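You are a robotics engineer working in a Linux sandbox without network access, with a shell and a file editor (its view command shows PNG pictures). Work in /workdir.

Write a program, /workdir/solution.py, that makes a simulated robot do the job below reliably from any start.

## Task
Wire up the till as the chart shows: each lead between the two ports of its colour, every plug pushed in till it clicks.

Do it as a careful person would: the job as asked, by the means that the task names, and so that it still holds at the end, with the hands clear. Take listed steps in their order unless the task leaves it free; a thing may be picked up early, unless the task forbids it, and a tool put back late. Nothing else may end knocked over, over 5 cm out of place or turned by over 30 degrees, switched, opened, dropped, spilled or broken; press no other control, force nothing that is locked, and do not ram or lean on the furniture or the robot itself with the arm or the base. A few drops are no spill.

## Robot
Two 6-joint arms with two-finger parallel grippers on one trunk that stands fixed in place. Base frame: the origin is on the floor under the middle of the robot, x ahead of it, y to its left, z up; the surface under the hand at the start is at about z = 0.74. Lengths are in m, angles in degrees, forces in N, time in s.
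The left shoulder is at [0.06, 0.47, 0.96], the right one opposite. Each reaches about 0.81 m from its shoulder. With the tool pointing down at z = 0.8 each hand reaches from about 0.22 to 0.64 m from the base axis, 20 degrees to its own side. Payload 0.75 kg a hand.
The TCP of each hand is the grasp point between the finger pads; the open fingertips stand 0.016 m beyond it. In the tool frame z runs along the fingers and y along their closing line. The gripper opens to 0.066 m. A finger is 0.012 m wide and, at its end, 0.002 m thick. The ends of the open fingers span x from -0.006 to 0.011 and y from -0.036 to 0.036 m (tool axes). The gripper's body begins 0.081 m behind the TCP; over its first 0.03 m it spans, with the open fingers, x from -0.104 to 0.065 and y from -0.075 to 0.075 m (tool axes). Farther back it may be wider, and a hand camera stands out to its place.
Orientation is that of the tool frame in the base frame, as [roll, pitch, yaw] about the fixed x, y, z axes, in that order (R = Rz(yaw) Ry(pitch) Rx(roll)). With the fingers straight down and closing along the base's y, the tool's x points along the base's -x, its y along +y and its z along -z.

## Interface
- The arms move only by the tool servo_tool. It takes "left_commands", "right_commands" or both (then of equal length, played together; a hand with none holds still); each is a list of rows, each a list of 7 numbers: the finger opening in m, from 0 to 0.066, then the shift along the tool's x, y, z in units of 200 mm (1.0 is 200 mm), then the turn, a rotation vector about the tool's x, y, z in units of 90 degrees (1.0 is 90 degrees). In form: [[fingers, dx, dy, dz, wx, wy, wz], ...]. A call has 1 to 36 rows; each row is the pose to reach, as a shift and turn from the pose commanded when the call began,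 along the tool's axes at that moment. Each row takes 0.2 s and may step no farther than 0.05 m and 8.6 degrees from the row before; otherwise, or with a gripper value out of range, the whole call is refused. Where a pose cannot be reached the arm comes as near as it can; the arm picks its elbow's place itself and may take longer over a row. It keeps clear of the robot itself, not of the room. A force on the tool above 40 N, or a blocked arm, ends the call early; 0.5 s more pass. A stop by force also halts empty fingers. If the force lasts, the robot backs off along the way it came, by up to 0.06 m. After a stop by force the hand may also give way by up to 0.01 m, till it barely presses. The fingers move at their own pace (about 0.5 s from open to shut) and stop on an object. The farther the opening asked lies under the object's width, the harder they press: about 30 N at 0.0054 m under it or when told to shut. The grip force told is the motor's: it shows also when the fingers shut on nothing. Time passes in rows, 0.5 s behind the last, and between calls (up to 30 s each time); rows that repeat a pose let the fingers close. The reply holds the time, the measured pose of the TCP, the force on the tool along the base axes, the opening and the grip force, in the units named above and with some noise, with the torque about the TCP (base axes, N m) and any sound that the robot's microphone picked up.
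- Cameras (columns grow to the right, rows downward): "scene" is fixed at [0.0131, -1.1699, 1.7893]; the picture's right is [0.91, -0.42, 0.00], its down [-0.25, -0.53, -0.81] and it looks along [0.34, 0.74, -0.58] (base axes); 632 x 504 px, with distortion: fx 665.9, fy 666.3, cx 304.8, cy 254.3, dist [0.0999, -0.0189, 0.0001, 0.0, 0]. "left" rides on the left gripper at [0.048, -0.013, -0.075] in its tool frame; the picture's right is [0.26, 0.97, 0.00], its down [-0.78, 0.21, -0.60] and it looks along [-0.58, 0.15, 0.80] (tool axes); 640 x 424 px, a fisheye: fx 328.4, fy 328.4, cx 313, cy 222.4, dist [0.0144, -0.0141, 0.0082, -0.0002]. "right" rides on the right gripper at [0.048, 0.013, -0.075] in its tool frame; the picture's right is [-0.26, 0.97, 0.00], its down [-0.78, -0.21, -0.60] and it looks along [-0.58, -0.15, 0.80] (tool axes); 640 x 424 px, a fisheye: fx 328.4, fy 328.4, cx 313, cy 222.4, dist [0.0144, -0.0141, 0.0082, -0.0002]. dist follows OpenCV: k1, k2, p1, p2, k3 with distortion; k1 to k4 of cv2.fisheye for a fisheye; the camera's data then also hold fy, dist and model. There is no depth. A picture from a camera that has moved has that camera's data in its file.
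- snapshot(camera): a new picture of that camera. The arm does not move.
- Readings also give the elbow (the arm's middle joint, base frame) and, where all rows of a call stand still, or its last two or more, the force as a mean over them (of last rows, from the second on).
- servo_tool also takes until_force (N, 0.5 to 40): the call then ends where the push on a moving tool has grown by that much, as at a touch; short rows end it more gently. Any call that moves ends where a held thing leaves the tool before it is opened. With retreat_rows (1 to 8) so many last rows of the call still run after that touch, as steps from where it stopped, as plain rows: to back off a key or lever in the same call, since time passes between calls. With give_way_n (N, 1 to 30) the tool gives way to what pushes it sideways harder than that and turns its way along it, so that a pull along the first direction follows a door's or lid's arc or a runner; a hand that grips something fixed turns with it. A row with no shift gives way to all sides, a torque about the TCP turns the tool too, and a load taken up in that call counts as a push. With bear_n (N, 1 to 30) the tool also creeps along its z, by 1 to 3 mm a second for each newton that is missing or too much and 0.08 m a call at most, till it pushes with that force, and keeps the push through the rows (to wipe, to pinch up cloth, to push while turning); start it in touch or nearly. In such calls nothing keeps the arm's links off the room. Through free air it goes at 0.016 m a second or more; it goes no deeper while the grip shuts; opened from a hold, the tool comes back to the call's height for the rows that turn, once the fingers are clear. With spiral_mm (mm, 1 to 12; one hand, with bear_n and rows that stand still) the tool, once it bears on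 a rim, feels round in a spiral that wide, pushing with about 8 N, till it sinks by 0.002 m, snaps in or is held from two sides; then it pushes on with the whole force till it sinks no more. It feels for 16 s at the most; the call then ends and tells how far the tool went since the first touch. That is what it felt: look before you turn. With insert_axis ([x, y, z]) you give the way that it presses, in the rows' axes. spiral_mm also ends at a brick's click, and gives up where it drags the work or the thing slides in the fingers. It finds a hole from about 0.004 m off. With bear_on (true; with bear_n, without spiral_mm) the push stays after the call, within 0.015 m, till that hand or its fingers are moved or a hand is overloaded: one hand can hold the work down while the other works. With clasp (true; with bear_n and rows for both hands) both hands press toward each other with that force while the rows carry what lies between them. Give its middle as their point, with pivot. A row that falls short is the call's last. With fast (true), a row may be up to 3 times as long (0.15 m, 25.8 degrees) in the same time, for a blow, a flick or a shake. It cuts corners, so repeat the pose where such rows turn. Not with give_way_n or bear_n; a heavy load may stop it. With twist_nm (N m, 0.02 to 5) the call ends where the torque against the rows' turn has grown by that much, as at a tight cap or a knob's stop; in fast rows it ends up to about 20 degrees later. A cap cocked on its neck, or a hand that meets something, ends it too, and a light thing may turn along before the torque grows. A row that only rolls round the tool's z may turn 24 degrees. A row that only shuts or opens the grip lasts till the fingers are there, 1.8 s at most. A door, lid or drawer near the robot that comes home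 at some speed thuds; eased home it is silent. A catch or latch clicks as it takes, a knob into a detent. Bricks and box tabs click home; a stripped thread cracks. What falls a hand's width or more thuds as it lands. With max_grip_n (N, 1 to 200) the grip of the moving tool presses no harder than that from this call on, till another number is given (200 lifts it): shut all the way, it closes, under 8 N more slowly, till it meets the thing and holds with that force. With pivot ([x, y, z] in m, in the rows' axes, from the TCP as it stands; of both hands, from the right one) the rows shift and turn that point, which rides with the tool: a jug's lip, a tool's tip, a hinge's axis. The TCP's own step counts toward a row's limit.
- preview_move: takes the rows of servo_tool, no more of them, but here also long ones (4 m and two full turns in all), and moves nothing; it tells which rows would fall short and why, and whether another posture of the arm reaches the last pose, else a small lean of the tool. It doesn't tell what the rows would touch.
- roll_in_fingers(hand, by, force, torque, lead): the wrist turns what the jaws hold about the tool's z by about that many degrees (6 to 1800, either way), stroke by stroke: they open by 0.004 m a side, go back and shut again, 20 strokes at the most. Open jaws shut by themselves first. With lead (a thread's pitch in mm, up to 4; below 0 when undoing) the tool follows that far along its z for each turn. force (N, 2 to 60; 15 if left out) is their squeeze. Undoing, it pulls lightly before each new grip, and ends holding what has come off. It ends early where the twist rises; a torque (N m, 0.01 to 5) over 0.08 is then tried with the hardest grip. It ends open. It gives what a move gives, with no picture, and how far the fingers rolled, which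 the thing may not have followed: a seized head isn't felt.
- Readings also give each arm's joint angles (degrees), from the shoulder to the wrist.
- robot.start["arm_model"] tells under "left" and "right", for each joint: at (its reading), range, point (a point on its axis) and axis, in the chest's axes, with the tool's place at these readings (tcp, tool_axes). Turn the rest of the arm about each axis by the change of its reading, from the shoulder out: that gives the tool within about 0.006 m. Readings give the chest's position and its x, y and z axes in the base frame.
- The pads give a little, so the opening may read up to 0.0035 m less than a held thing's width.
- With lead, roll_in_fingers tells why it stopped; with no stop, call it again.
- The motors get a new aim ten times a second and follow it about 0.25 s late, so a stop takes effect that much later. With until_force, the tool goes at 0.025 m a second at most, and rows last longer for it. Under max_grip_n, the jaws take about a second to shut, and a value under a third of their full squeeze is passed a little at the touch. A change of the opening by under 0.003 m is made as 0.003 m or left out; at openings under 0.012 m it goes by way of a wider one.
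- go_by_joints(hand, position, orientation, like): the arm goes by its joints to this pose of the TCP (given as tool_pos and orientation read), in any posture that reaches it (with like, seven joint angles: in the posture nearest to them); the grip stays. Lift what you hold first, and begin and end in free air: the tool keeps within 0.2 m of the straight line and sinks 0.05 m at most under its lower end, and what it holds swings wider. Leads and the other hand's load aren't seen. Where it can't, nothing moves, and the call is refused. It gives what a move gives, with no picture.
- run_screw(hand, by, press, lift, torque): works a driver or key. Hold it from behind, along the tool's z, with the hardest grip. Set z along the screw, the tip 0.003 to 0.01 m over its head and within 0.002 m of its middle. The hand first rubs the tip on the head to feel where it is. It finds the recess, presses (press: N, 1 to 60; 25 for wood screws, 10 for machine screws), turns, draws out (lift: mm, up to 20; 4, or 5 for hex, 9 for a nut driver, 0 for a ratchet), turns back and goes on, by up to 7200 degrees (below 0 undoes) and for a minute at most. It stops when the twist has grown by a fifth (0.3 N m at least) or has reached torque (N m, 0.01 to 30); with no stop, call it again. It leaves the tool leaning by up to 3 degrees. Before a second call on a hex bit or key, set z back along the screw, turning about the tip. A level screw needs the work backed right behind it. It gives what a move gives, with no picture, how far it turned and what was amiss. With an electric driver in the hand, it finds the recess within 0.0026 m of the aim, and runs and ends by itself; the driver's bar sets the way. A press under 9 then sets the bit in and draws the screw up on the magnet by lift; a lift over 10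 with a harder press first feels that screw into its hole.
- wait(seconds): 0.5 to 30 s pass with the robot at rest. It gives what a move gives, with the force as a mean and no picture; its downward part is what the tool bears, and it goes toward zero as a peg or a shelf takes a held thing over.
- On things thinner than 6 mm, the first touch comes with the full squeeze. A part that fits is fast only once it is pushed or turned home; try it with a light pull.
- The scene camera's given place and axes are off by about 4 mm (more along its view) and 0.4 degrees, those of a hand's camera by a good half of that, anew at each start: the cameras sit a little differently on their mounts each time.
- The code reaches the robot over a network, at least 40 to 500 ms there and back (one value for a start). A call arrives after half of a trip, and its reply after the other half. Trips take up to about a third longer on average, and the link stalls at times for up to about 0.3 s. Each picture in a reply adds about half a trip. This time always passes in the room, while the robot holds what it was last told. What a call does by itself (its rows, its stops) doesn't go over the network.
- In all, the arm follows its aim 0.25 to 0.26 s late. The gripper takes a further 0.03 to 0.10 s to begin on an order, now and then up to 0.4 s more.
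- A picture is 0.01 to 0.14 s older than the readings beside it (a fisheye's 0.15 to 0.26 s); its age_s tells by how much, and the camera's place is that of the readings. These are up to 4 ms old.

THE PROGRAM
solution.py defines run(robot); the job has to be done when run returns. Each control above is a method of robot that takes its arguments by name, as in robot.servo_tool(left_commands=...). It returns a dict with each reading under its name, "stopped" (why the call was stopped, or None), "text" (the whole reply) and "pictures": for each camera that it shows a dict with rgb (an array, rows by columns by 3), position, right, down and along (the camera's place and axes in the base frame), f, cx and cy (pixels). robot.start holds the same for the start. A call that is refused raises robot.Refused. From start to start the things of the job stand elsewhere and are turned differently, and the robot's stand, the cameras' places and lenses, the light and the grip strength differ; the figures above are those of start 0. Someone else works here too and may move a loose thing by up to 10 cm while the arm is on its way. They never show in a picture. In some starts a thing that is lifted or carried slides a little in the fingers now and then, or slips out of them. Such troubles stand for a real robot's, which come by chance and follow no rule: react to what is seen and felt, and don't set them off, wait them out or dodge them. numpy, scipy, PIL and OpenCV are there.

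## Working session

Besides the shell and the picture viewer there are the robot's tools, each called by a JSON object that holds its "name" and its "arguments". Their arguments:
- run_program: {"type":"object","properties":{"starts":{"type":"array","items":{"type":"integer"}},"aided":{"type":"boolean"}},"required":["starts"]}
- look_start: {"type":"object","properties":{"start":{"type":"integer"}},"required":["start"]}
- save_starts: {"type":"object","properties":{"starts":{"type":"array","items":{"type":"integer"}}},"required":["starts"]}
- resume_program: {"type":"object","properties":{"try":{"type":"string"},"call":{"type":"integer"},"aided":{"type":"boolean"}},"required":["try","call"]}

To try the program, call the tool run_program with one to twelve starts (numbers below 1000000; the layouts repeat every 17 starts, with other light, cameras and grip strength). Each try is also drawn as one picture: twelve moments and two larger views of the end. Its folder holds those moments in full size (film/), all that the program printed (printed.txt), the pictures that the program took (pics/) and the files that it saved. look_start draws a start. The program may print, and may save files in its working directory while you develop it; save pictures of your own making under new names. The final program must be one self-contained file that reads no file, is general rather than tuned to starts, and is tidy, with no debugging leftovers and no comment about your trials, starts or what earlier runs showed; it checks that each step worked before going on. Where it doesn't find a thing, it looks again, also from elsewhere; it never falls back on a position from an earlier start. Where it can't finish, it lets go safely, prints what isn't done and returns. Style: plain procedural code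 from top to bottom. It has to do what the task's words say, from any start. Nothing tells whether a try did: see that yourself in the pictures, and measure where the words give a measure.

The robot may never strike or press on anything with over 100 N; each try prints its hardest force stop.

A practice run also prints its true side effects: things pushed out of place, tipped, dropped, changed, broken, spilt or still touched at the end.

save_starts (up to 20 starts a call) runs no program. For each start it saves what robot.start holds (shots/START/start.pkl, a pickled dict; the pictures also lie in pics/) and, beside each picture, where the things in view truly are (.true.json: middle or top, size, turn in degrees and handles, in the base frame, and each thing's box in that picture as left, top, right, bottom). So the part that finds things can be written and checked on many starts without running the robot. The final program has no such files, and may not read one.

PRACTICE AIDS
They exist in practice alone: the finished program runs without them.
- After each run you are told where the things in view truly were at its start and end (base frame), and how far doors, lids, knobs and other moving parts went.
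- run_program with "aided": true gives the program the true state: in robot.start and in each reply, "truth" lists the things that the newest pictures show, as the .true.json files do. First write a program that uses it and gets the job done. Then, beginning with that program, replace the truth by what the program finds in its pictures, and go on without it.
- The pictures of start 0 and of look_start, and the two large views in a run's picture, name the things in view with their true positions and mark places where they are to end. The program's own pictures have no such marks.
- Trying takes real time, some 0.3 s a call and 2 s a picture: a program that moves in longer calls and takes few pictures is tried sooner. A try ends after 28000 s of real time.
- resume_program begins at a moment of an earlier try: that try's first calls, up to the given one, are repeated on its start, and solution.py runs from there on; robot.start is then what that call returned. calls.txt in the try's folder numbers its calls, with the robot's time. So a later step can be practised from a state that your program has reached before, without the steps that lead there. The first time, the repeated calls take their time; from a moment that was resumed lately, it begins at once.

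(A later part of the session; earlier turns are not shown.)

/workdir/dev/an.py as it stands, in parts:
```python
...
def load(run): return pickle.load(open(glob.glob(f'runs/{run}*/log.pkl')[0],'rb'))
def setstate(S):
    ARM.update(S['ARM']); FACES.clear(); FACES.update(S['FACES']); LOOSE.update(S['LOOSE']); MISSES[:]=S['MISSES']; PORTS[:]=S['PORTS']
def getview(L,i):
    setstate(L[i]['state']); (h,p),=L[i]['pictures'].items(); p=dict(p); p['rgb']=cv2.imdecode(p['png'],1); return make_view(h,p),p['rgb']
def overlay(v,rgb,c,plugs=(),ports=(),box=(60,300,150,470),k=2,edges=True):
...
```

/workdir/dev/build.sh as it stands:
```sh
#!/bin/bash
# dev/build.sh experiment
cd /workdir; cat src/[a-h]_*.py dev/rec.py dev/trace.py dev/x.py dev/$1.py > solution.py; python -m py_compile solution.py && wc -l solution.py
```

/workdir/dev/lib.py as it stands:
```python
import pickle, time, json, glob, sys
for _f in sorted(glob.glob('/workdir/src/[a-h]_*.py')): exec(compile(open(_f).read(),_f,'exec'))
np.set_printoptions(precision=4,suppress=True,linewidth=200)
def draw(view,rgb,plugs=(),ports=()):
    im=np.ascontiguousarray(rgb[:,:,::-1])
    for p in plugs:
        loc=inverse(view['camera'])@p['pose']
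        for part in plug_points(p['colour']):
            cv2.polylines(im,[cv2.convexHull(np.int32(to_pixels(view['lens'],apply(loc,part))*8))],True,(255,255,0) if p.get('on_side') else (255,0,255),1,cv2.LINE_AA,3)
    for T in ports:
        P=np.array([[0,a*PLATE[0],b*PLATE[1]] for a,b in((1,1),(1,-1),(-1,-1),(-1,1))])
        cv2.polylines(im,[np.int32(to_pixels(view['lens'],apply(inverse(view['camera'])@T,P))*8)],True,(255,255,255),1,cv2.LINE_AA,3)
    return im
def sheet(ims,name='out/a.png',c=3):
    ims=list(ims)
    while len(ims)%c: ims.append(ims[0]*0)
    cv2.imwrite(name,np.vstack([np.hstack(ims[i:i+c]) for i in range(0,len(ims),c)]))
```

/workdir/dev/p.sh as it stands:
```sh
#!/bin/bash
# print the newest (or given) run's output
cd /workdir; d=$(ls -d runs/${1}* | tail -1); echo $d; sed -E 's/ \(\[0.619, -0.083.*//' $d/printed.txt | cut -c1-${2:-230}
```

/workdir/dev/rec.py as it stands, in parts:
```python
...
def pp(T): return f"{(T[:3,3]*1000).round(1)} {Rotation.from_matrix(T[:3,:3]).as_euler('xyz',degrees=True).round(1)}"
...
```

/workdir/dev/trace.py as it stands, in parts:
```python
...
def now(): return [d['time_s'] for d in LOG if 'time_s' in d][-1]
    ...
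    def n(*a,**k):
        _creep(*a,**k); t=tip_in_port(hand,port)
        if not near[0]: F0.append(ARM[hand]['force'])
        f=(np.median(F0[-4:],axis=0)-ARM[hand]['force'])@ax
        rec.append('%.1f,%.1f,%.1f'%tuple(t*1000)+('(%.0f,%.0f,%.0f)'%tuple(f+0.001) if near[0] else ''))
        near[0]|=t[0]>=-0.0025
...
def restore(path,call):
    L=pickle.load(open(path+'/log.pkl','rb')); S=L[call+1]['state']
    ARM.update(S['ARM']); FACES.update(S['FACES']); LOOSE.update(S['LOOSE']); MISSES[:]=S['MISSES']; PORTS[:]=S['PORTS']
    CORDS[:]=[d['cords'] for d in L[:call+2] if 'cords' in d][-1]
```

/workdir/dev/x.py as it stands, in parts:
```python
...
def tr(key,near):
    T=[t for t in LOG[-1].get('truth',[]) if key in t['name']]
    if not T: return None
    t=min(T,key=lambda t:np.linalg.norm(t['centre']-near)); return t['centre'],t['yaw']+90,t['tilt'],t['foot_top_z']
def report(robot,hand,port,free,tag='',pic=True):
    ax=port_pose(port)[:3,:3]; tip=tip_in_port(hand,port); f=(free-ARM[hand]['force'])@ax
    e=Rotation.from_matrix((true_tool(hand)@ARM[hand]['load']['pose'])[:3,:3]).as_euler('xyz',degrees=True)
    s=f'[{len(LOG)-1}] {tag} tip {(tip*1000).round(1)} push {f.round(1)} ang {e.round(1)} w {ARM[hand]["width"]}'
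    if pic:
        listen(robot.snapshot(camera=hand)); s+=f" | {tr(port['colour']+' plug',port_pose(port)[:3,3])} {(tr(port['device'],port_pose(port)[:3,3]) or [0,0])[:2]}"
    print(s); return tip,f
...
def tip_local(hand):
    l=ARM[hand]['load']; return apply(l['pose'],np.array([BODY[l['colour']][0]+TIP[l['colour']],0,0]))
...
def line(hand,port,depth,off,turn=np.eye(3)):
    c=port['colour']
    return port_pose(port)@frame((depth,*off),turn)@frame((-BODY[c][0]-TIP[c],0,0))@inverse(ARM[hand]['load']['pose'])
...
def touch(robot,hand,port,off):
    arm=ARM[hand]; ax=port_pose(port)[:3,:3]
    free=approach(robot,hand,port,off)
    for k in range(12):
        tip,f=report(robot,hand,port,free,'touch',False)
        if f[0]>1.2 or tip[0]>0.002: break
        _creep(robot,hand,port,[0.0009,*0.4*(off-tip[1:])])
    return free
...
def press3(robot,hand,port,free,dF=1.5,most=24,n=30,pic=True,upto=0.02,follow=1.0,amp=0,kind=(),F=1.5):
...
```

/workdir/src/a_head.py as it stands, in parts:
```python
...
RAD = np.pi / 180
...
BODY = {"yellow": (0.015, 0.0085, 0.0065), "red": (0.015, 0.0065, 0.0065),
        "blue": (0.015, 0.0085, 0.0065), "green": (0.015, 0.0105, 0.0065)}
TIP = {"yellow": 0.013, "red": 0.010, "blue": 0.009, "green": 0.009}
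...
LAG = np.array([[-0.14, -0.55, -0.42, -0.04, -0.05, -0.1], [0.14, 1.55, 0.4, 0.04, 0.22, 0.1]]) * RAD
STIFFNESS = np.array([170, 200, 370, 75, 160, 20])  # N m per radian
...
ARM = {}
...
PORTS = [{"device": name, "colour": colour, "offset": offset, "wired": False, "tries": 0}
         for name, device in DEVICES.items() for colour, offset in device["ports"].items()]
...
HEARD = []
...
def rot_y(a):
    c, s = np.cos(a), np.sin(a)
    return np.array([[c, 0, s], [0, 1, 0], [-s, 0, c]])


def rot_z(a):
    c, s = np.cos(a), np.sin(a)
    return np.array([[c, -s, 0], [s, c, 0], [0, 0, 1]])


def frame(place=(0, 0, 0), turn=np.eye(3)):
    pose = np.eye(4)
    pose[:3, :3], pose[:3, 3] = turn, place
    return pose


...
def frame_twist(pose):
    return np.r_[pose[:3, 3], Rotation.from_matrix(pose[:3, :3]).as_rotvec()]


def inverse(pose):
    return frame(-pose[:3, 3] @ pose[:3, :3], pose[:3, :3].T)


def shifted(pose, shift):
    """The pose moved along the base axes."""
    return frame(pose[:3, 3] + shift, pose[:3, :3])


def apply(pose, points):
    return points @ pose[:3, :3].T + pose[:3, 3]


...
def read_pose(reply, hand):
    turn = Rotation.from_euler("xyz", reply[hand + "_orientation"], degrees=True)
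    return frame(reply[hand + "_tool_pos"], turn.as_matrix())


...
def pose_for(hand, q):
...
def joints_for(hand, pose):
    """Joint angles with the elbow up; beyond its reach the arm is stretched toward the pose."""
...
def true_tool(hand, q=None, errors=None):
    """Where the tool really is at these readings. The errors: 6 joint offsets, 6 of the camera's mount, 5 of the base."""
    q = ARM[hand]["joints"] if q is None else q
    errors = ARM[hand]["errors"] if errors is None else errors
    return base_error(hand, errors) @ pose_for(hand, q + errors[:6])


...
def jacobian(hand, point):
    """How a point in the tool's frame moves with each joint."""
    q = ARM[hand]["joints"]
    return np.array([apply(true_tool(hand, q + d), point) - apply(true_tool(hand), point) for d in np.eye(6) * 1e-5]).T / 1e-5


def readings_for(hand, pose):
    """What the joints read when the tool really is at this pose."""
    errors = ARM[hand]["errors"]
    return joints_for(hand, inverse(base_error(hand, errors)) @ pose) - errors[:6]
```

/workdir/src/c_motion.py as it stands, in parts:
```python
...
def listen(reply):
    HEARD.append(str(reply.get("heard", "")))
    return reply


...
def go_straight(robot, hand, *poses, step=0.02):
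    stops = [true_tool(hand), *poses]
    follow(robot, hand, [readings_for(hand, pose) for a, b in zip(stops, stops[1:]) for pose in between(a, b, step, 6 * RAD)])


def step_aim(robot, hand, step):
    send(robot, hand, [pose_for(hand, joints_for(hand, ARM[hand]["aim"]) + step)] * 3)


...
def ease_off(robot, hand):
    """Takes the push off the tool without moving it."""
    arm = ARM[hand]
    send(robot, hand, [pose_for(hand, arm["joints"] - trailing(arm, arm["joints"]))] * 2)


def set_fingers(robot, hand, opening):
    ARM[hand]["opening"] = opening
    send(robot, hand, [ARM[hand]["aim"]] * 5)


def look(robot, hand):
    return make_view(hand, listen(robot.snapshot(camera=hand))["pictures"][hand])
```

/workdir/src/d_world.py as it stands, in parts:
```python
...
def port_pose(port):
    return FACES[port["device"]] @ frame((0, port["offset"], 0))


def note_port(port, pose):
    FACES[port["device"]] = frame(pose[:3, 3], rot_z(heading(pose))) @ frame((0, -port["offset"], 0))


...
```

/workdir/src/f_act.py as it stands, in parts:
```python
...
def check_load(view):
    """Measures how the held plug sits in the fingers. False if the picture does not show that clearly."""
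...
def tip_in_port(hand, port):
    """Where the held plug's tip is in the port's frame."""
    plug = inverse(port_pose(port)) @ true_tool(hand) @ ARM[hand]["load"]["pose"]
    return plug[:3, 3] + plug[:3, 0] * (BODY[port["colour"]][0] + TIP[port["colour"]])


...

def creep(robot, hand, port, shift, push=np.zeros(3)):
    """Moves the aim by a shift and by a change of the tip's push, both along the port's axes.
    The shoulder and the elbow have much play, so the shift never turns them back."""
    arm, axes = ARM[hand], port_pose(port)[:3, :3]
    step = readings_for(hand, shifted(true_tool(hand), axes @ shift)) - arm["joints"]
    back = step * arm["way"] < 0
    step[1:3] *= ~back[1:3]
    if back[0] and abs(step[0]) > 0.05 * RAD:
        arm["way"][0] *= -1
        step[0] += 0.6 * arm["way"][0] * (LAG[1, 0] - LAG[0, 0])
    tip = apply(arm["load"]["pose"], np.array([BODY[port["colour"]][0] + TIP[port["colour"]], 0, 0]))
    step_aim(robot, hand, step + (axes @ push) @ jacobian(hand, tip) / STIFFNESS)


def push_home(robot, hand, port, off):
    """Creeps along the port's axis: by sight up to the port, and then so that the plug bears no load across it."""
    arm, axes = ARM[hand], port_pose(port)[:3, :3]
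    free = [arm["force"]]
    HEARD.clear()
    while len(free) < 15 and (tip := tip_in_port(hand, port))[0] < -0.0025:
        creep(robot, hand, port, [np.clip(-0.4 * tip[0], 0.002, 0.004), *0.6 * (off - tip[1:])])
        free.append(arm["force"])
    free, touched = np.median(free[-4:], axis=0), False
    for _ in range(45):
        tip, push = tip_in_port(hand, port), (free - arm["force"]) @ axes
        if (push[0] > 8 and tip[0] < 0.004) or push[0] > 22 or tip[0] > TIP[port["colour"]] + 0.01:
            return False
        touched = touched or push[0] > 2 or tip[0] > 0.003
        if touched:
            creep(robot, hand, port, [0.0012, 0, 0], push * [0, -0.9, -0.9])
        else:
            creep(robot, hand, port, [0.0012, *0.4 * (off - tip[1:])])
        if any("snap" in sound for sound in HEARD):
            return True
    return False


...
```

View /workdir/out/a.png

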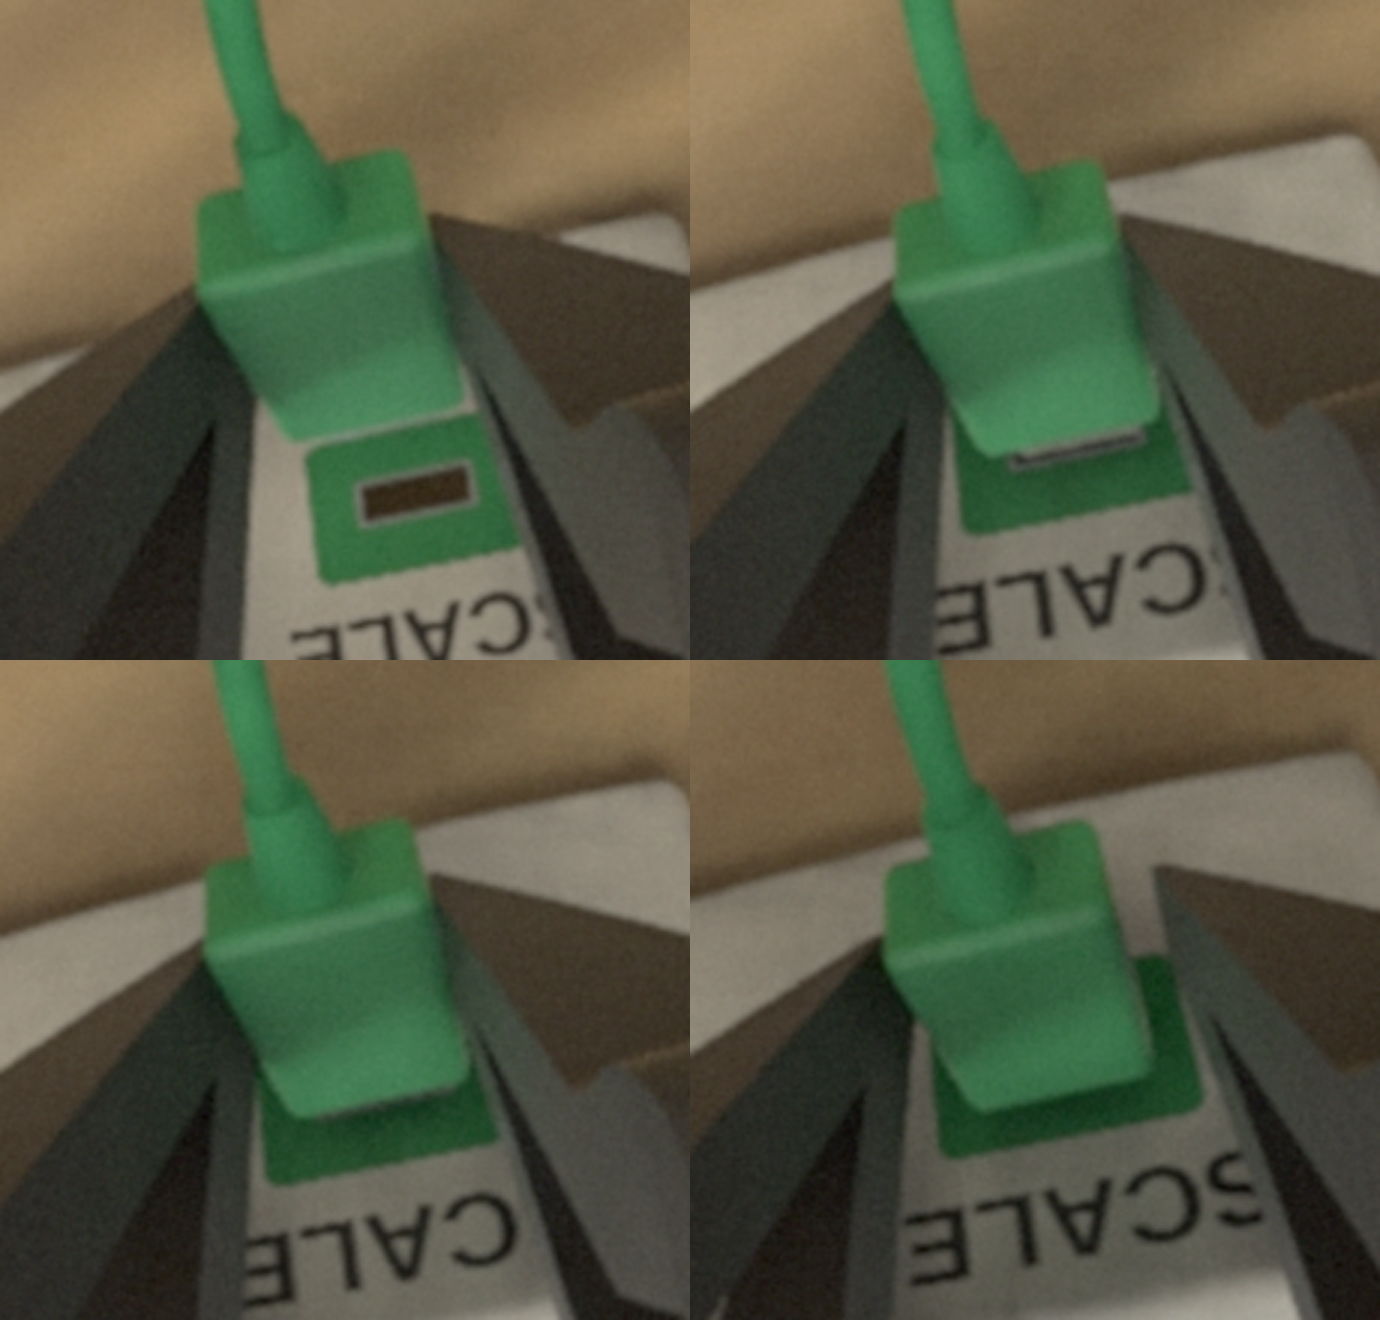

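```bash
cd /workdir && cat >> dev/x.py <<'E'
def truth_pitch(robot,hand,port):
    v=look(robot,hand); check_load(v); l=ARM[hand]['load']; Q=true_tool(hand)@l['pose']
    t=tr(port['colour']+' plug',Q[:3,3]); e=Rotation.from_matrix(Q[:3,:3]).as_euler('xyz',degrees=True)
    print('  est',pp(Q),'truth',t); d=(90-t[2]-0.0-e[1])*RAD
    l['pose']=l['pose']@frame((0.004,0,0),rot_y(d))@frame((-0.004,0,0))
def rel(port):
    p=tr(port['colour']+' plug',port_pose(port)[:3,3]); d=tr(port['device'],port_pose(port)[:3,3]); u=rot_z(d[1]*RAD)[:,0]
    half={'printer':0.09,'scale':0.1,'till':0.1,'cash drawer':0.142}[port['device']]
    return f"depth {1000*((np.array(p[0])-d[0])@u+half+0.015+0.005+TIP[port['colour']]/2):.1f} plug yaw {p[1]} tilt {p[2]} dev {d[0][:2]} {d[1]}"
def pulse(robot,hand,port,free,shape,rest=0.0,ahead=0.0):
    arm=ARM[hand]; ax=port_pose(port)[:3,:3]; HEARD.clear()
    aim=joints_for(hand,arm['aim']); g=ax[:,0]@jacobian(hand,tip_local(hand))/STIFFNESS
    s=readings_for(hand,shifted(true_tool(hand),ax[:,0]*0.001))-arm['joints']
    aims=[pose_for(hand,aim+F*g+s*ahead) for F in list(shape)+[rest]*2]
    ways=[frame_twist(inverse(arm['aim'])@a) for a in aims]
    print('   pulse rows',[(round(np.linalg.norm(w[:3])*1000),round(np.linalg.norm(w[3:])/RAD,1)) for w in ways])
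    rows=[[float(v) for v in (arm['opening'],*w[:3]/0.2,*w[3:]/(np.pi/2))] for w in ways]
    t0=now(); r=listen(robot.servo_tool(**{hand+'_commands':rows},fast=True))
    arm['joints'],arm['width']=joints_for(hand,read_pose(r,hand)),r[hand+'_gripper_width']; arm['force']=np.array(r.get(hand+'_mean force',r[hand+'_ft_force'])); arm['aim']=aims[-1]
    report(robot,hand,port,free,f'PULSE {shape} dt {now()-t0:.1f} {r["stopped"]}',False); snap=any('snap' in s for s in HEARD)
    listen(robot.snapshot(camera=hand)); print('      ',rel(port))
    return snap
E
cat > dev/e12.py <<'E'
def main(robot):
    restore('/workdir/runs/013_start0',249); hand='left'; arm=ARM[hand]
    port=[p for p in PORTS if p['colour']=='red' and p['device']=='printer'][0]
    note_port(port,frame((0.4964,0.1497,0.7856),rot_z(0.3*RAD))); off=np.zeros(2)
    truth_pitch(robot,hand,port)
    go_straight(robot,hand,line(hand,port,-0.02,off),step=0.004)
    truth_pitch(robot,hand,port)
    free=touch(robot,hand,port,off)
    truth_pitch(robot,hand,port)
    press3(robot,hand,port,free,most=4,n=30,upto=0.012); listen(robot.snapshot(camera=hand)); print(rel(port))
    for A in (12,20,28,36,44):
        if pulse(robot,hand,port,free,[A],0,2): break
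        if tip_in_port(hand,port)[0]>0.04: break
    ease_off(robot,hand); report(robot,hand,port,free,'eased')
    set_fingers(robot,hand,0.022); report(robot,hand,port,free,'opened'); print(rel(port))
E
dev/build.sh e12
```

```text
1483 solution.py
```

{"name": "resume_program", "arguments": {"try": "013_start0", "call": 249, "aided": true}}

```text
start 0: the program ran to its end; ended at 515 s after 16 calls; force stops 0; side effects: till red lead b is still touched; till red lead is still touched; picture: runs/019_start0/film.png
truly, at the start (base frame, m): yellow lead middle [0.45, 0.235, 0.743]; yellow plug middle [0.405, 0.101, 0.746], turned 164.0 degrees; yellow plug middle [0.451, 0.087, 0.746], turned 164.0 degrees; red lead middle [0.376, 0.342, 0.743]; red plug middle [0.338, 0.202, 0.746], turned 174.0 degrees; red plug middle [0.386, 0.197, 0.746], turned 175.0 degrees; blue lead middle [0.28, -0.233, 0.743]; blue plug middle [0.259, -0.089, 0.746], turned -1.0 degrees; blue plug middle [0.307, -0.09, 0.746], turned -1.0 degrees; green lead middle [0.364, -0.125, 0.743]; green plug middle [0.276, -0.01, 0.746], turned 26.0 degrees; green plug middle [0.319, 0.011, 0.746], turned 26.0 degrees; receipt printer middle [0.582, 0.152, 0.807], turned -90.0 degrees; till computer middle [0.619, -0.083, 0.868], turned -90.0 degrees
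truly, at the end (base frame, m): yellow lead middle [0.45, 0.235, 0.743]; yellow plug middle [0.405, 0.101, 0.746], turned 164.0 degrees; yellow plug middle [0.451, 0.087, 0.746], turned 164.0 degrees; red lead middle [0.172, 0.172, 0.724]; red plug middle [0.325, 0.148, 0.747], turned -107.0 degrees; red plug middle [0.221, 0.273, 0.771], turned -118.0 degrees; blue lead middle [0.275, -0.233, 0.743]; blue plug middle [0.259, -0.089, 0.746], turned -1.0 degrees; blue plug middle [0.305, -0.091, 0.747], turned -3.0 degrees; green lead middle [0.334, -0.17, 0.743]; green plug middle [0.279, -0.013, 0.746], turned 28.0 degrees; green plug middle [0.379, -0.265, 0.746], turned 180.0 degrees; receipt printer middle [0.582, 0.152, 0.807], turned -90.0 degrees; counter scale middle [0.572, -0.367, 0.788], turned -115.0 degrees; cash drawer middle [0.638, 0.382, 0.785], turned -91.0 degrees
[1]    check_load -> True [-0.3  1.2 14.6] tilt 21.8 side False firm True w 0.0118
  est [444.6 150.7 787.7] [ 0.3 -0.4 -0.2] truth ([0.44, 0.152, 0.788], -1.0, 87, [0.78, 0.796])
[3]    check_load -> True [-0.4  1.4 15.6] tilt 23.4 side False firm True w 0.0118
  est [451.9 148.9 784.9] [-0.1 -1.5  0.5] truth ([0.445, 0.149, 0.786], 0.0, 90, [0.779, 0.793])
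   [16] !! stopped=None heard=None ["left hand out of reach, approached as far as the arm can: row 3 (row 3: the arm would meet the robot's body; short by 0.004 m and 1.0 degrees)"]
Traceback (most recent call last):
  File "solution.py", line 1313, in run
    try: main(Rec(robot))
         ~~~~^^^^^^^^^^^^
  File "solution.py", line 1476, in main
    free=touch(robot,hand,port,off)
  File "solution.py", line 1424, in touch
    free=approach(robot,hand,port,off)
  File "solution.py", line 1387, in approach
    _creep(robot,hand,port,[np.clip(-0.4*tip[0],0.002,0.004),*0.6*(off-tip[1:])]); free.append(arm['force'])
    ~~~~~~^^^^^^^^^^^^^^^^^^^^^^^^^^^^^^^^^^^^^^^^^^^^^^^^^^^^^^^^^^^^^^^^^^^^^^^
  File "solution.py", line 1173, in creep
    step_aim(robot, hand, step + (axes @ push) @ jacobian(hand, tip) / STIFFNESS)
    ~~~~~~~~^^^^^^^^^^^^^^^^^^^^^^^^^^^^^^^^^^^^^^^^^^^^^^^^^^^^^^^^^^^^^^^^^^^^^
  File "solution.py", line 647, in step_aim
    send(robot, hand, [pose_for(hand, joints_for(hand, ARM[hand]["aim"]) + step)] * 3)
    ~~~~^^^^^^^^^^^^^^^^^^^^^^^^^^^^^^^^^^^^^^^^^^^^^^^^^^^^^^^^^^^^^^^^^^^^^^^^^^^^^^
  File "solution.py", line 621, in send
    raise RuntimeError(f"the {hand} arm was held up")
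RuntimeError: the left arm was held up
```

```bash
cd /workdir && dev/p.sh 019 200 | head -22
```

```text
runs/019_start0
[1]    check_load -> True [-0.3  1.2 14.6] tilt 21.8 side False firm True w 0.0118
  est [444.6 150.7 787.7] [ 0.3 -0.4 -0.2] truth ([0.44, 0.152, 0.788], -1.0, 87, [0.78, 0.796])
[3]    check_load -> True [-0.4  1.4 15.6] tilt 23.4 side False firm True w 0.0118
  est [451.9 148.9 784.9] [-0.1 -1.5  0.5] truth ([0.445, 0.149, 0.786], 0.0, 90, [0.779, 0.793])
   [16] !! stopped=None heard=None ["left hand out of reach, approached as far as the arm can: row 3 (row 3: the arm would meet the robot's body; short by 0.004 m and 1.0 degrees)"]
Traceback (most recent call last):
  File "solution.py", line 1313, in run
    try: main(Rec(robot))
         ~~~~^^^^^^^^^^^^
  File "solution.py", line 1476, in main
    free=touch(robot,hand,port,off)
  File "solution.py", line 1424, in touch
    free=approach(robot,hand,port,off)
  File "solution.py", line 1387, in approach
    _creep(robot,hand,port,[np.clip(-0.4*tip[0],0.002,0.004),*0.6*(off-tip[1:])]); free.append(arm['force'])
    ~~~~~~^^^^^^^^^^^^^^^^^^^^^^^^^^^^^^^^^^^^^^^^^^^^^^^^^^^^^^^^^^^^^^^^^^^^^^^
  File "solution.py", line 1173, in creep
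    step_aim(robot, hand, step + (axes @ push) @ jacobian(hand, tip) / STIFFNESS)
    ~~~~~~~~^^^^^^^^^^^^^^^^^^^^^^^^^^^^^^^^^^^^^^^^^^^^^^^^^^^^^^^^^^^^^^^^^^^^^
  File "solution.py", line 647, in step_aim
    send(robot, hand, [pose_for(hand, joints_for(hand, ARM[hand]["aim"]) + step)] * 3)
```

```bash
cd /workdir && python - <<'E'
exec(open('/workdir/dev/an.py').read())
L=load('019')
for i,d in enumerate(L):
    if d['call']=='servo_tool':
        setstate(d['state'])
        print(i,d['left_tool_pos'],d['left_orientation'],np.round(d['kw']['left_commands'][-1],3),len(d['kw']['left_commands']),(ARM['left']['aim'][:3,3]*1e3).round(1),d['left_ft_force'],[l for l in d['text'].split('\n') if l.split(':')[0] not in d][:3])
print(L[0]['left_tool_pos'],L[0]['left_orientation'])
M=load('017'); print(M[0]['left_tool_pos'],M[0]['left_orientation'])
for i in range(1,6): print(M[i]['left_tool_pos'],np.round(M[i]['kw']['left_commands'][-1],3))
E
```

```text
2 [0.4421, 0.1409, 0.8005] [177.7, 27.0, 175.6] [ 0.     0.007 -0.007  0.03   0.001 -0.029 -0.002] 4 [437.5 144.3 799.3] [2.3, -2.9, 4.2] []
4 [0.4427, 0.1437, 0.7969] [177.5, 26.7, 175.5] [ 0.     0.001  0.024  0.018 -0.006  0.006  0.001] 3 [437.3 144.  792.2] [2.6, -2.9, 3.6] []
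5 [0.4421, 0.1468, 0.7944] [176.6, 26.2, 175.0] [ 0.     0.011  0.019  0.011 -0.008  0.008  0.004] 3 [439.1 148.9 789.1] [-0.7, -0.3, 3.5] []
6 [0.438, 0.1531, 0.7892] [175.1, 24.5, 174.6] [ 0.     0.019  0.019  0.008 -0.011  0.011  0.005] 3 [438.3 152.9 786.5] [-4.4, 4.1, 2.2] []
7 [0.4337, 0.1573, 0.7876] [173.8, 23.1, 174.3] [ 0.     0.038  0.014 -0.001 -0.016  0.017  0.009] 3 [435.8 157.  783.7] [-0.7, 1.1, 1.8] []
8 [0.4253, 0.1616, 0.7847] [171.5, 21.3, 173.4] [ 0.     0.047  0.02   0.001 -0.021  0.021  0.009] 3 [428.9 160.4 781.1] [0.5, 1.7, 2.3] []
9 [0.4142, 0.167, 0.7811] [168.8, 18.9, 172.6] [ 0.     0.058  0.021 -0.003 -0.026  0.025  0.012] 3 [420.7 165.3 777.9] [-2.1, 3.7, 3.3] []
10 [0.4008, 0.1738, 0.7784] [165.8, 15.9, 172.0] [ 0.     0.071  0.024 -0.007 -0.032  0.03   0.014] 3 [410.  170.7 775.1] [-3.0, 5.7, 3.4] []
11 [0.3845, 0.1816, 0.7758] [162.0, 12.5, 171.4] [ 0.     0.09   0.028 -0.006 -0.04   0.035  0.017] 3 [396.5 177.1 772.9] [-2.8, 4.5, 3.4] []
12 [0.3635, 0.1902, 0.7749] [157.5, 8.4, 171.0] [ 0.     0.112  0.033 -0.002 -0.051  0.042  0.022] 3 [379.3 184.7 770.7] [-0.9, 2.7, 2.3] []
13 [0.3386, 0.2028, 0.7721] [151.7, 3.3, 170.7] [ 0.     0.135  0.039  0.008 -0.064  0.05   0.026] 3 [358.  194.3 768.8] [-0.4, 2.5, 2.6] []
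14 [0.3079, 0.2174, 0.7712] [144.3, -2.8, 171.0] [ 0.     0.164  0.048  0.02  -0.085  0.06   0.032] 4 [332.7 206.3 766.9] [0.0, 1.4, 2.7] []
15 [0.2717, 0.2375, 0.7736] [133.7, -10.1, 172.6] [ 0.     0.191  0.057  0.037 -0.112  0.072  0.038] 4 [302.  221.8 767. ] [-0.9, 2.7, 1.9] []
16 [0.2371, 0.2588, 0.7808] [120.3, -17.0, 176.3] [ 0.     0.217  0.063  0.063 -0.154  0.089  0.043] 5 [266.5 241.2 770.5] [0.0, 2.9, 2.4] []
[0.4366, 0.144, 0.802] [177.3, 24.2, 175.2]
[0.4366, 0.1443, 0.8021] [177.3, 24.2, 175.2]
[0.4421, 0.1421, 0.7997] [ 0.    -0.026 -0.006  0.025  0.     0.004 -0.007]
[0.4466, 0.1424, 0.7997] [ 0.    -0.018  0.002  0.007 -0.     0.    -0.   ]
[0.4508, 0.1422, 0.7997] [ 0.    -0.018  0.002  0.008 -0.     0.    -0.   ]
[0.4548, 0.1427, 0.7996] [ 0.    -0.018  0.003  0.008 -0.     0.    -0.   ]
[0.4581, 0.1429, 0.8001] [ 0.    -0.015  0.001  0.006 -0.     0.    -0.   ]
```

```bash
cd /workdir && cat > dev/t32.py <<'E'
exec(open('dev/an.py').read())
ims=[]; C={}
for a in sys.argv[1:]:
    run,i=a.split(':'); L=C.get(run) or C.setdefault(run,load(run)); i=int(i)
    v,rgb=getview(L,i); setstate(L[i+1]['state']); h=v['hand']; ld=ARM[h]['load']; c=ld['colour']; Q=true_tool(h,v['joints'])@ld['pose']
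    ims.append(overlay(v,rgb,c,[Q],[],box=(85,255,245,385),k=3,edges=True))
sheet(ims,c=3)
E
python dev/t32.py 012:1455 012:1302 012:958 012:626 012:823 013:249
```

```text
(no output)
```

View /workdir/out/a.png

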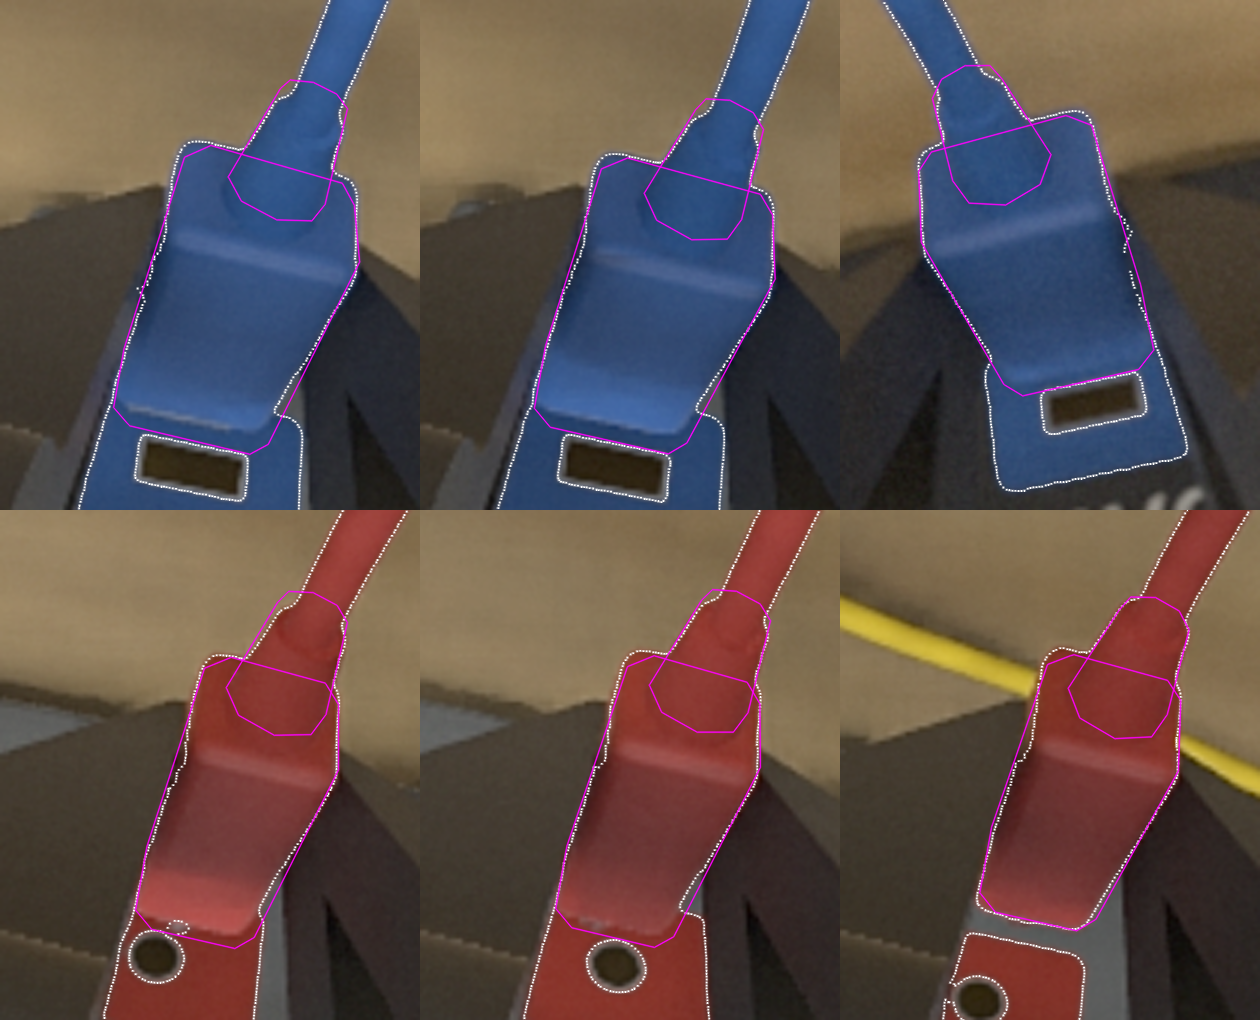

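```bash
cd /workdir && python - <<'E'
import re
s=open('src/f_act.py').read()
a=s.index('def creep('); b=s.index('def push_home(')
s=s[:a]+'''def creep(robot, hand, port, shift, push=np.zeros(3)):
    """Moves the aim by a shift and by a change of the tip's push, both along the port's axes.
    The shoulder and the elbow have much play, so they only ever turn the way that leads into the port."""
    arm, axes = ARM[hand], port_pose(port)[:3, :3]
    step, inward = (readings_for(hand, shifted(true_tool(hand), axes @ s)) - arm["joints"] for s in (shift, [0.001, 0, 0]))
    way = np.r_[np.sign(step[0]) if abs(step[0]) > 0.05 * RAD else arm["way"][0], np.sign(inward[1:3]), arm["way"][3:]]
    step[1:3] *= step[1:3] * way[1:3] > 0
    step += 0.6 * (way != arm["way"]) * way * (LAG[1] - LAG[0])
    arm["way"] = way
    tip = apply(arm["load"]["pose"], np.array([BODY[port["colour"]][0] + TIP[port["colour"]], 0, 0]))
    step_aim(robot, hand, step + (axes @ push) @ jacobian(hand, tip) / STIFFNESS)


'''+s[b:]
open('src/f_act.py','w').write(s)
s=open('dev/e12.py').read().replace('-0.02,off','-0.014,off')
open('dev/e12.py','w').write(s)
E
dev/build.sh e12
```

```text
1482 solution.py
```

{"name": "resume_program", "arguments": {"try": "013_start0", "call": 249, "aided": true}}

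```text
start 0: the program ran to its end; ended at 529 s after 29 calls; force stops 0; side effects: none; picture: runs/020_start0/film.png
truly, at the start (base frame, m): yellow lead middle [0.45, 0.235, 0.743]; yellow plug middle [0.405, 0.101, 0.746], turned 164.0 degrees; yellow plug middle [0.451, 0.087, 0.746], turned 164.0 degrees; red lead middle [0.376, 0.342, 0.743]; red plug middle [0.338, 0.202, 0.746], turned 174.0 degrees; red plug middle [0.386, 0.197, 0.746], turned 175.0 degrees; blue lead middle [0.28, -0.233, 0.743]; blue plug middle [0.259, -0.089, 0.746], turned -1.0 degrees; blue plug middle [0.307, -0.09, 0.746], turned -1.0 degrees; green lead middle [0.364, -0.125, 0.743]; green plug middle [0.276, -0.01, 0.746], turned 26.0 degrees; green plug middle [0.319, 0.011, 0.746], turned 26.0 degrees; receipt printer middle [0.582, 0.152, 0.807], turned -90.0 degrees; till computer middle [0.619, -0.083, 0.868], turned -90.0 degrees
truly, at the end (base frame, m): yellow lead middle [0.45, 0.235, 0.743]; yellow plug middle [0.405, 0.101, 0.746], turned 164.0 degrees; yellow plug middle [0.451, 0.087, 0.746], turned 164.0 degrees; red lead middle [0.335, 0.216, 0.753]; red plug middle [0.363, 0.089, 0.746], turned -134.0 degrees; red plug middle [0.49, 0.163, 0.786], turned -90.0 degrees; blue lead middle [0.275, -0.233, 0.743]; blue plug middle [0.259, -0.089, 0.746], turned -1.0 degrees; blue plug middle [0.305, -0.091, 0.747], turned -3.0 degrees; green lead middle [0.334, -0.17, 0.743]; green plug middle [0.279, -0.013, 0.746], turned 28.0 degrees; green plug middle [0.379, -0.265, 0.746], turned 180.0 degrees; receipt printer middle [0.6, 0.158, 0.807], turned -93.0 degrees; cash drawer middle [0.638, 0.382, 0.785], turned -91.0 degrees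; till computer middle [0.619, -0.083, 0.868], turned -90.0 degrees; counter scale middle [0.572, -0.367, 0.788], turned -115.0 degrees
tip [-0.4  0.1  0.1] push [0.  0.5 0.3] ang [-0.6 -0.2  0.6] w 0.0118
[9] touch tip [0.7 0.  0.2] push [0.  0.3 0.5] ang [-0.6 -0.2  0.6] w 0.0118
[10] touch tip [ 2.3 -0.3 -0. ] push [0.2 0.3 0.2] ang [-0.6 -0.2  0.7] w 0.0118
[11]    check_load -> True [-0.1  1.2 14.3] tilt 22.2 side False firm True w 0.0118
  est [473.  148.9 786.6] [-0.5 -2.8  0.5] truth ([0.467, 0.15, 0.787], 0.0, 90, [0.78, 0.794])
[11] F 1.5 dq [-0.03  0.46 -0.27  0.11  0.19 -0.14] tip [ 1.6 -0.6  1.2] push [0.2 0.3 0.2] ang [-0.5 -0.   0.5] w 0.0118
[12] F 3.0 dq [-0.15  0.37 -0.29 -0.22  0.16  0.17] tip [ 1.7 -0.7  1. ] push [-1.3  3.4  0.4] ang [-0.5  0.1  0.4] w 0.0118 | ([0.467, 0.15, 0.787], 0.0, 90, [0.78, 0.794]) ([0.582, 0.152, 0.807], 0.0)
[14] F 4.5 dq [-0.29  0.26 -0.24 -0.08 -0.13 -0.54] tip [2.4 0.5 1.1] push [-1.6  4.4  0.6] ang [-0.5  0.   1. ] w 0.0118
depth 1.0 plug yaw 0.0 tilt 90 dev [0.582, 0.152] 0.0
   pulse rows [(17, np.float64(1.4)), (2, np.float64(0.0)), (2, np.float64(0.0))]
[16] PULSE [12] dt 2.4 None tip [3.9 0.8 1.1] push [ 2.   1.6 -0.5] ang [-0.4 -0.1  0.7] w 0.0118
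       depth 3.0 plug yaw 0.0 tilt 87 dev [0.582, 0.152] 1.0
   pulse rows [(28, np.float64(2.4)), (2, np.float64(0.0)), (2, np.float64(0.0))]
[18] PULSE [20] dt 2.3 None tip [7.2 2.9 1. ] push [ 2.3 -0.3 -1.2] ang [-0.3 -0.   0.7] w 0.0118
       depth 4.0 plug yaw 0.0 tilt 87 dev [0.584, 0.153] 0.0
   pulse rows [(38, np.float64(3.4)), (2, np.float64(0.0)), (2, np.float64(0.0))]
[20] PULSE [28] dt 2.3 None tip [13.2  7.3  1.1] push [-5.6  0.7  2.9] ang [-0.2 -0.2  1.4] w 0.0118
       depth 4.0 plug yaw 1.0 tilt 87 dev [0.59, 0.155] -2.0
   pulse rows [(49, np.float64(4.4)), (2, np.float64(0.0)), (2, np.float64(0.0))]
[22] PULSE [36] dt 2.4 None tip [19.3  9.8  1.1] push [-9.9  2.9  4.6] ang [-0.1 -0.5  1.5] w 0.0118
       depth 4.9 plug yaw 1.0 tilt 87 dev [0.595, 0.156] -2.0
   pulse rows [(60, np.float64(5.4)), (2, np.float64(0.0)), (2, np.float64(0.0))]
[24] PULSE [44] dt 2.3 None tip [25.1 13.   1.4] push [-9.  -0.6  3.6] ang [-0.  -0.6  1.5] w 0.0118
       depth 5.9 plug yaw 1.0 tilt 87 dev [0.6, 0.158] -3.0
[26] eased tip [25.  12.7  1.3] push [ 1.8  1.2 -3.9] ang [-0.  -0.6  1.5] w 0.0118 | ([0.49, 0.163, 0.786], 1.0, 87, [0.778, 0.794]) ([0.6, 0.158, 0.807], -3.0)
[28] opened tip [26.9 12.4  1.2] push [-0.7  2.4 -1.5] ang [-0.4 -0.8  1.5] w 0.022 | ([0.49, 0.163, 0.786], 0.0, 88, [0.778, 0.794]) ([0.6, 0.158, 0.807], -3.0)
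depth 4.9 plug yaw 0.0 tilt 88 dev [0.6, 0.158] -3.0
```

```bash
cd /workdir && ls shots | tr '\n' ' '; python - <<'E'
exec(open('/workdir/dev/an.py').read())
L=load('013'); setstate(L[5]['state']); print({k:ARM['right'][k] for k in('shoulder','upper','fore','tool','crank')})
print(L[0]['arm_model']['right']['range'])
for s in range(17):
    T={}
    for f in glob.glob(f'shots/{s}/pics/*.true.json'):
        j=json.load(open(f)); j=j if isinstance(j,list) else j.get('things',j)
        for t in j: T[t['name']]=t
    o=f'{s:2d}'
    for n,half in(('cash drawer',.142),('receipt printer',.09),('till computer',.1),('counter scale',.1)):
        if n in T:
            t=T[n]; y=t['yaw']+90; y=(y+180)%360-180; c=np.array(t['centre'][:2])-half*np.array([np.cos(y*RAD),np.sin(y*RAD)]); o+=f' | {n[:7]} {c[0]:.3f} {c[1]:.3f} {y:4.0f}'
            if 'printer' in n:
                P=frame((*c,0.875),rot_z(y*RAD)); o+=' d %.3f %.3f'%tuple(np.linalg.norm(apply(P,np.array(p))-[0.06,-0.47,0.96]) for p in([0.05,-0.045,0],[0.014,-0.065,-0.05]))
    print(o)
E
python - <<'E'
import cv2,numpy as np,glob
fs=sorted(glob.glob('/workdir/runs/013_start0/pics/*_left.png'))[1:7]+sorted(glob.glob('/workdir/runs/013_start0/pics/*_right.png'))[1:7]
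ims=[cv2.rotate(np.uint8(255*(cv2.imread(f)/255.)**0.7),cv2.ROTATE_180) for f in [fs[i] for i in (0,1,3,4,7,8)]]
cv2.imwrite('/workdir/out/a.png',np.vstack([np.hstack(ims[i:i+2]) for i in (0,2,4)]))
E
```

```text
0 1 10 11 12 13 14 15 16 2 3 4 5 6 7 8 9 {'shoulder': array([ 0.06  , -0.4699,  0.96  ]), 'upper': np.float64(0.3058549492815181), 'fore': np.float64(0.2999757823558428), 'tool': np.float64(0.19971064067795685), 'crank': np.float64(0.19591615883616176)}
[[-175.0, 175.0], [-104.0, 70.0], [0.0, 0.0], [2.0, 178.0], [-175.0, 175.0], [-105.0, 126.0], [-175.0, 175.0]]
 0 | receipt 0.492 0.152    0 d 0.757 0.726 | till co 0.519 -0.083    0
 1 | cash dr 0.453 0.212    5 | receipt 0.490 -0.010    0 d 0.640 0.609 | till co 0.502 -0.234    2 | counter 0.490 -0.484   -1
 2 | cash dr 0.405 0.314   11 | receipt 0.422 0.091   -5 d 0.660 0.633 | till co 0.440 -0.140    0 | counter 0.403 -0.381   -2
 3 | cash dr 0.458 0.319    2 | receipt 0.472 0.084    0 d 0.693 0.662 | till co 0.499 -0.149    2
 4 | cash dr 0.497 0.266    8 | receipt 0.536 0.047   -1 d 0.710 0.679 | till co 0.508 -0.191    1
 5 | receipt 0.540 0.040    0 d 0.710 0.678 | till co 0.518 -0.184   -4
 6 | cash dr 0.550 0.323   10 | receipt 0.529 0.088   -3 d 0.731 0.700 | till co 0.545 -0.142   -1
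 7 | cash dr 0.489 0.312    2 | receipt 0.465 0.078    0 d 0.684 0.654 | till co 0.492 -0.150    3 | counter 0.484 -0.408   -3
 8 | receipt 0.526 0.085    3 d 0.734 0.702 | till co 0.479 -0.134   -3 | counter 0.496 -0.393   -9
 9 | receipt 0.490 0.090    0 d 0.709 0.679 | till co 0.496 -0.140    3
10 | cash dr 0.482 0.176   13 | receipt 0.516 -0.065   -3 d 0.623 0.592 | till co 0.490 -0.290    0
11 | cash dr 0.518 0.366   15 | receipt 0.540 0.140    0 d 0.779 0.748 | till co 0.502 -0.087    0 | counter 0.522 -0.350    6
12 | cash dr 0.553 0.271    0 | receipt 0.525 0.046   -3 d 0.699 0.669
13 | receipt 0.545 0.037    1 d 0.713 0.681 | till co 0.531 -0.185    1
14 | cash dr 0.481 0.312    7 | receipt 0.435 0.084    0 d 0.669 0.639 | till co 0.447 -0.143   -1 | counter 0.421 -0.407  -11
15 | receipt 0.540 0.040    0 d 0.710 0.678 | till co 0.583 -0.192    3
16 | cash dr 0.511 0.368    4 | receipt 0.542 0.136    3 d 0.782 0.749 | till co 0.510 -0.086   -2 | counter 0.518 -0.343   -1
```

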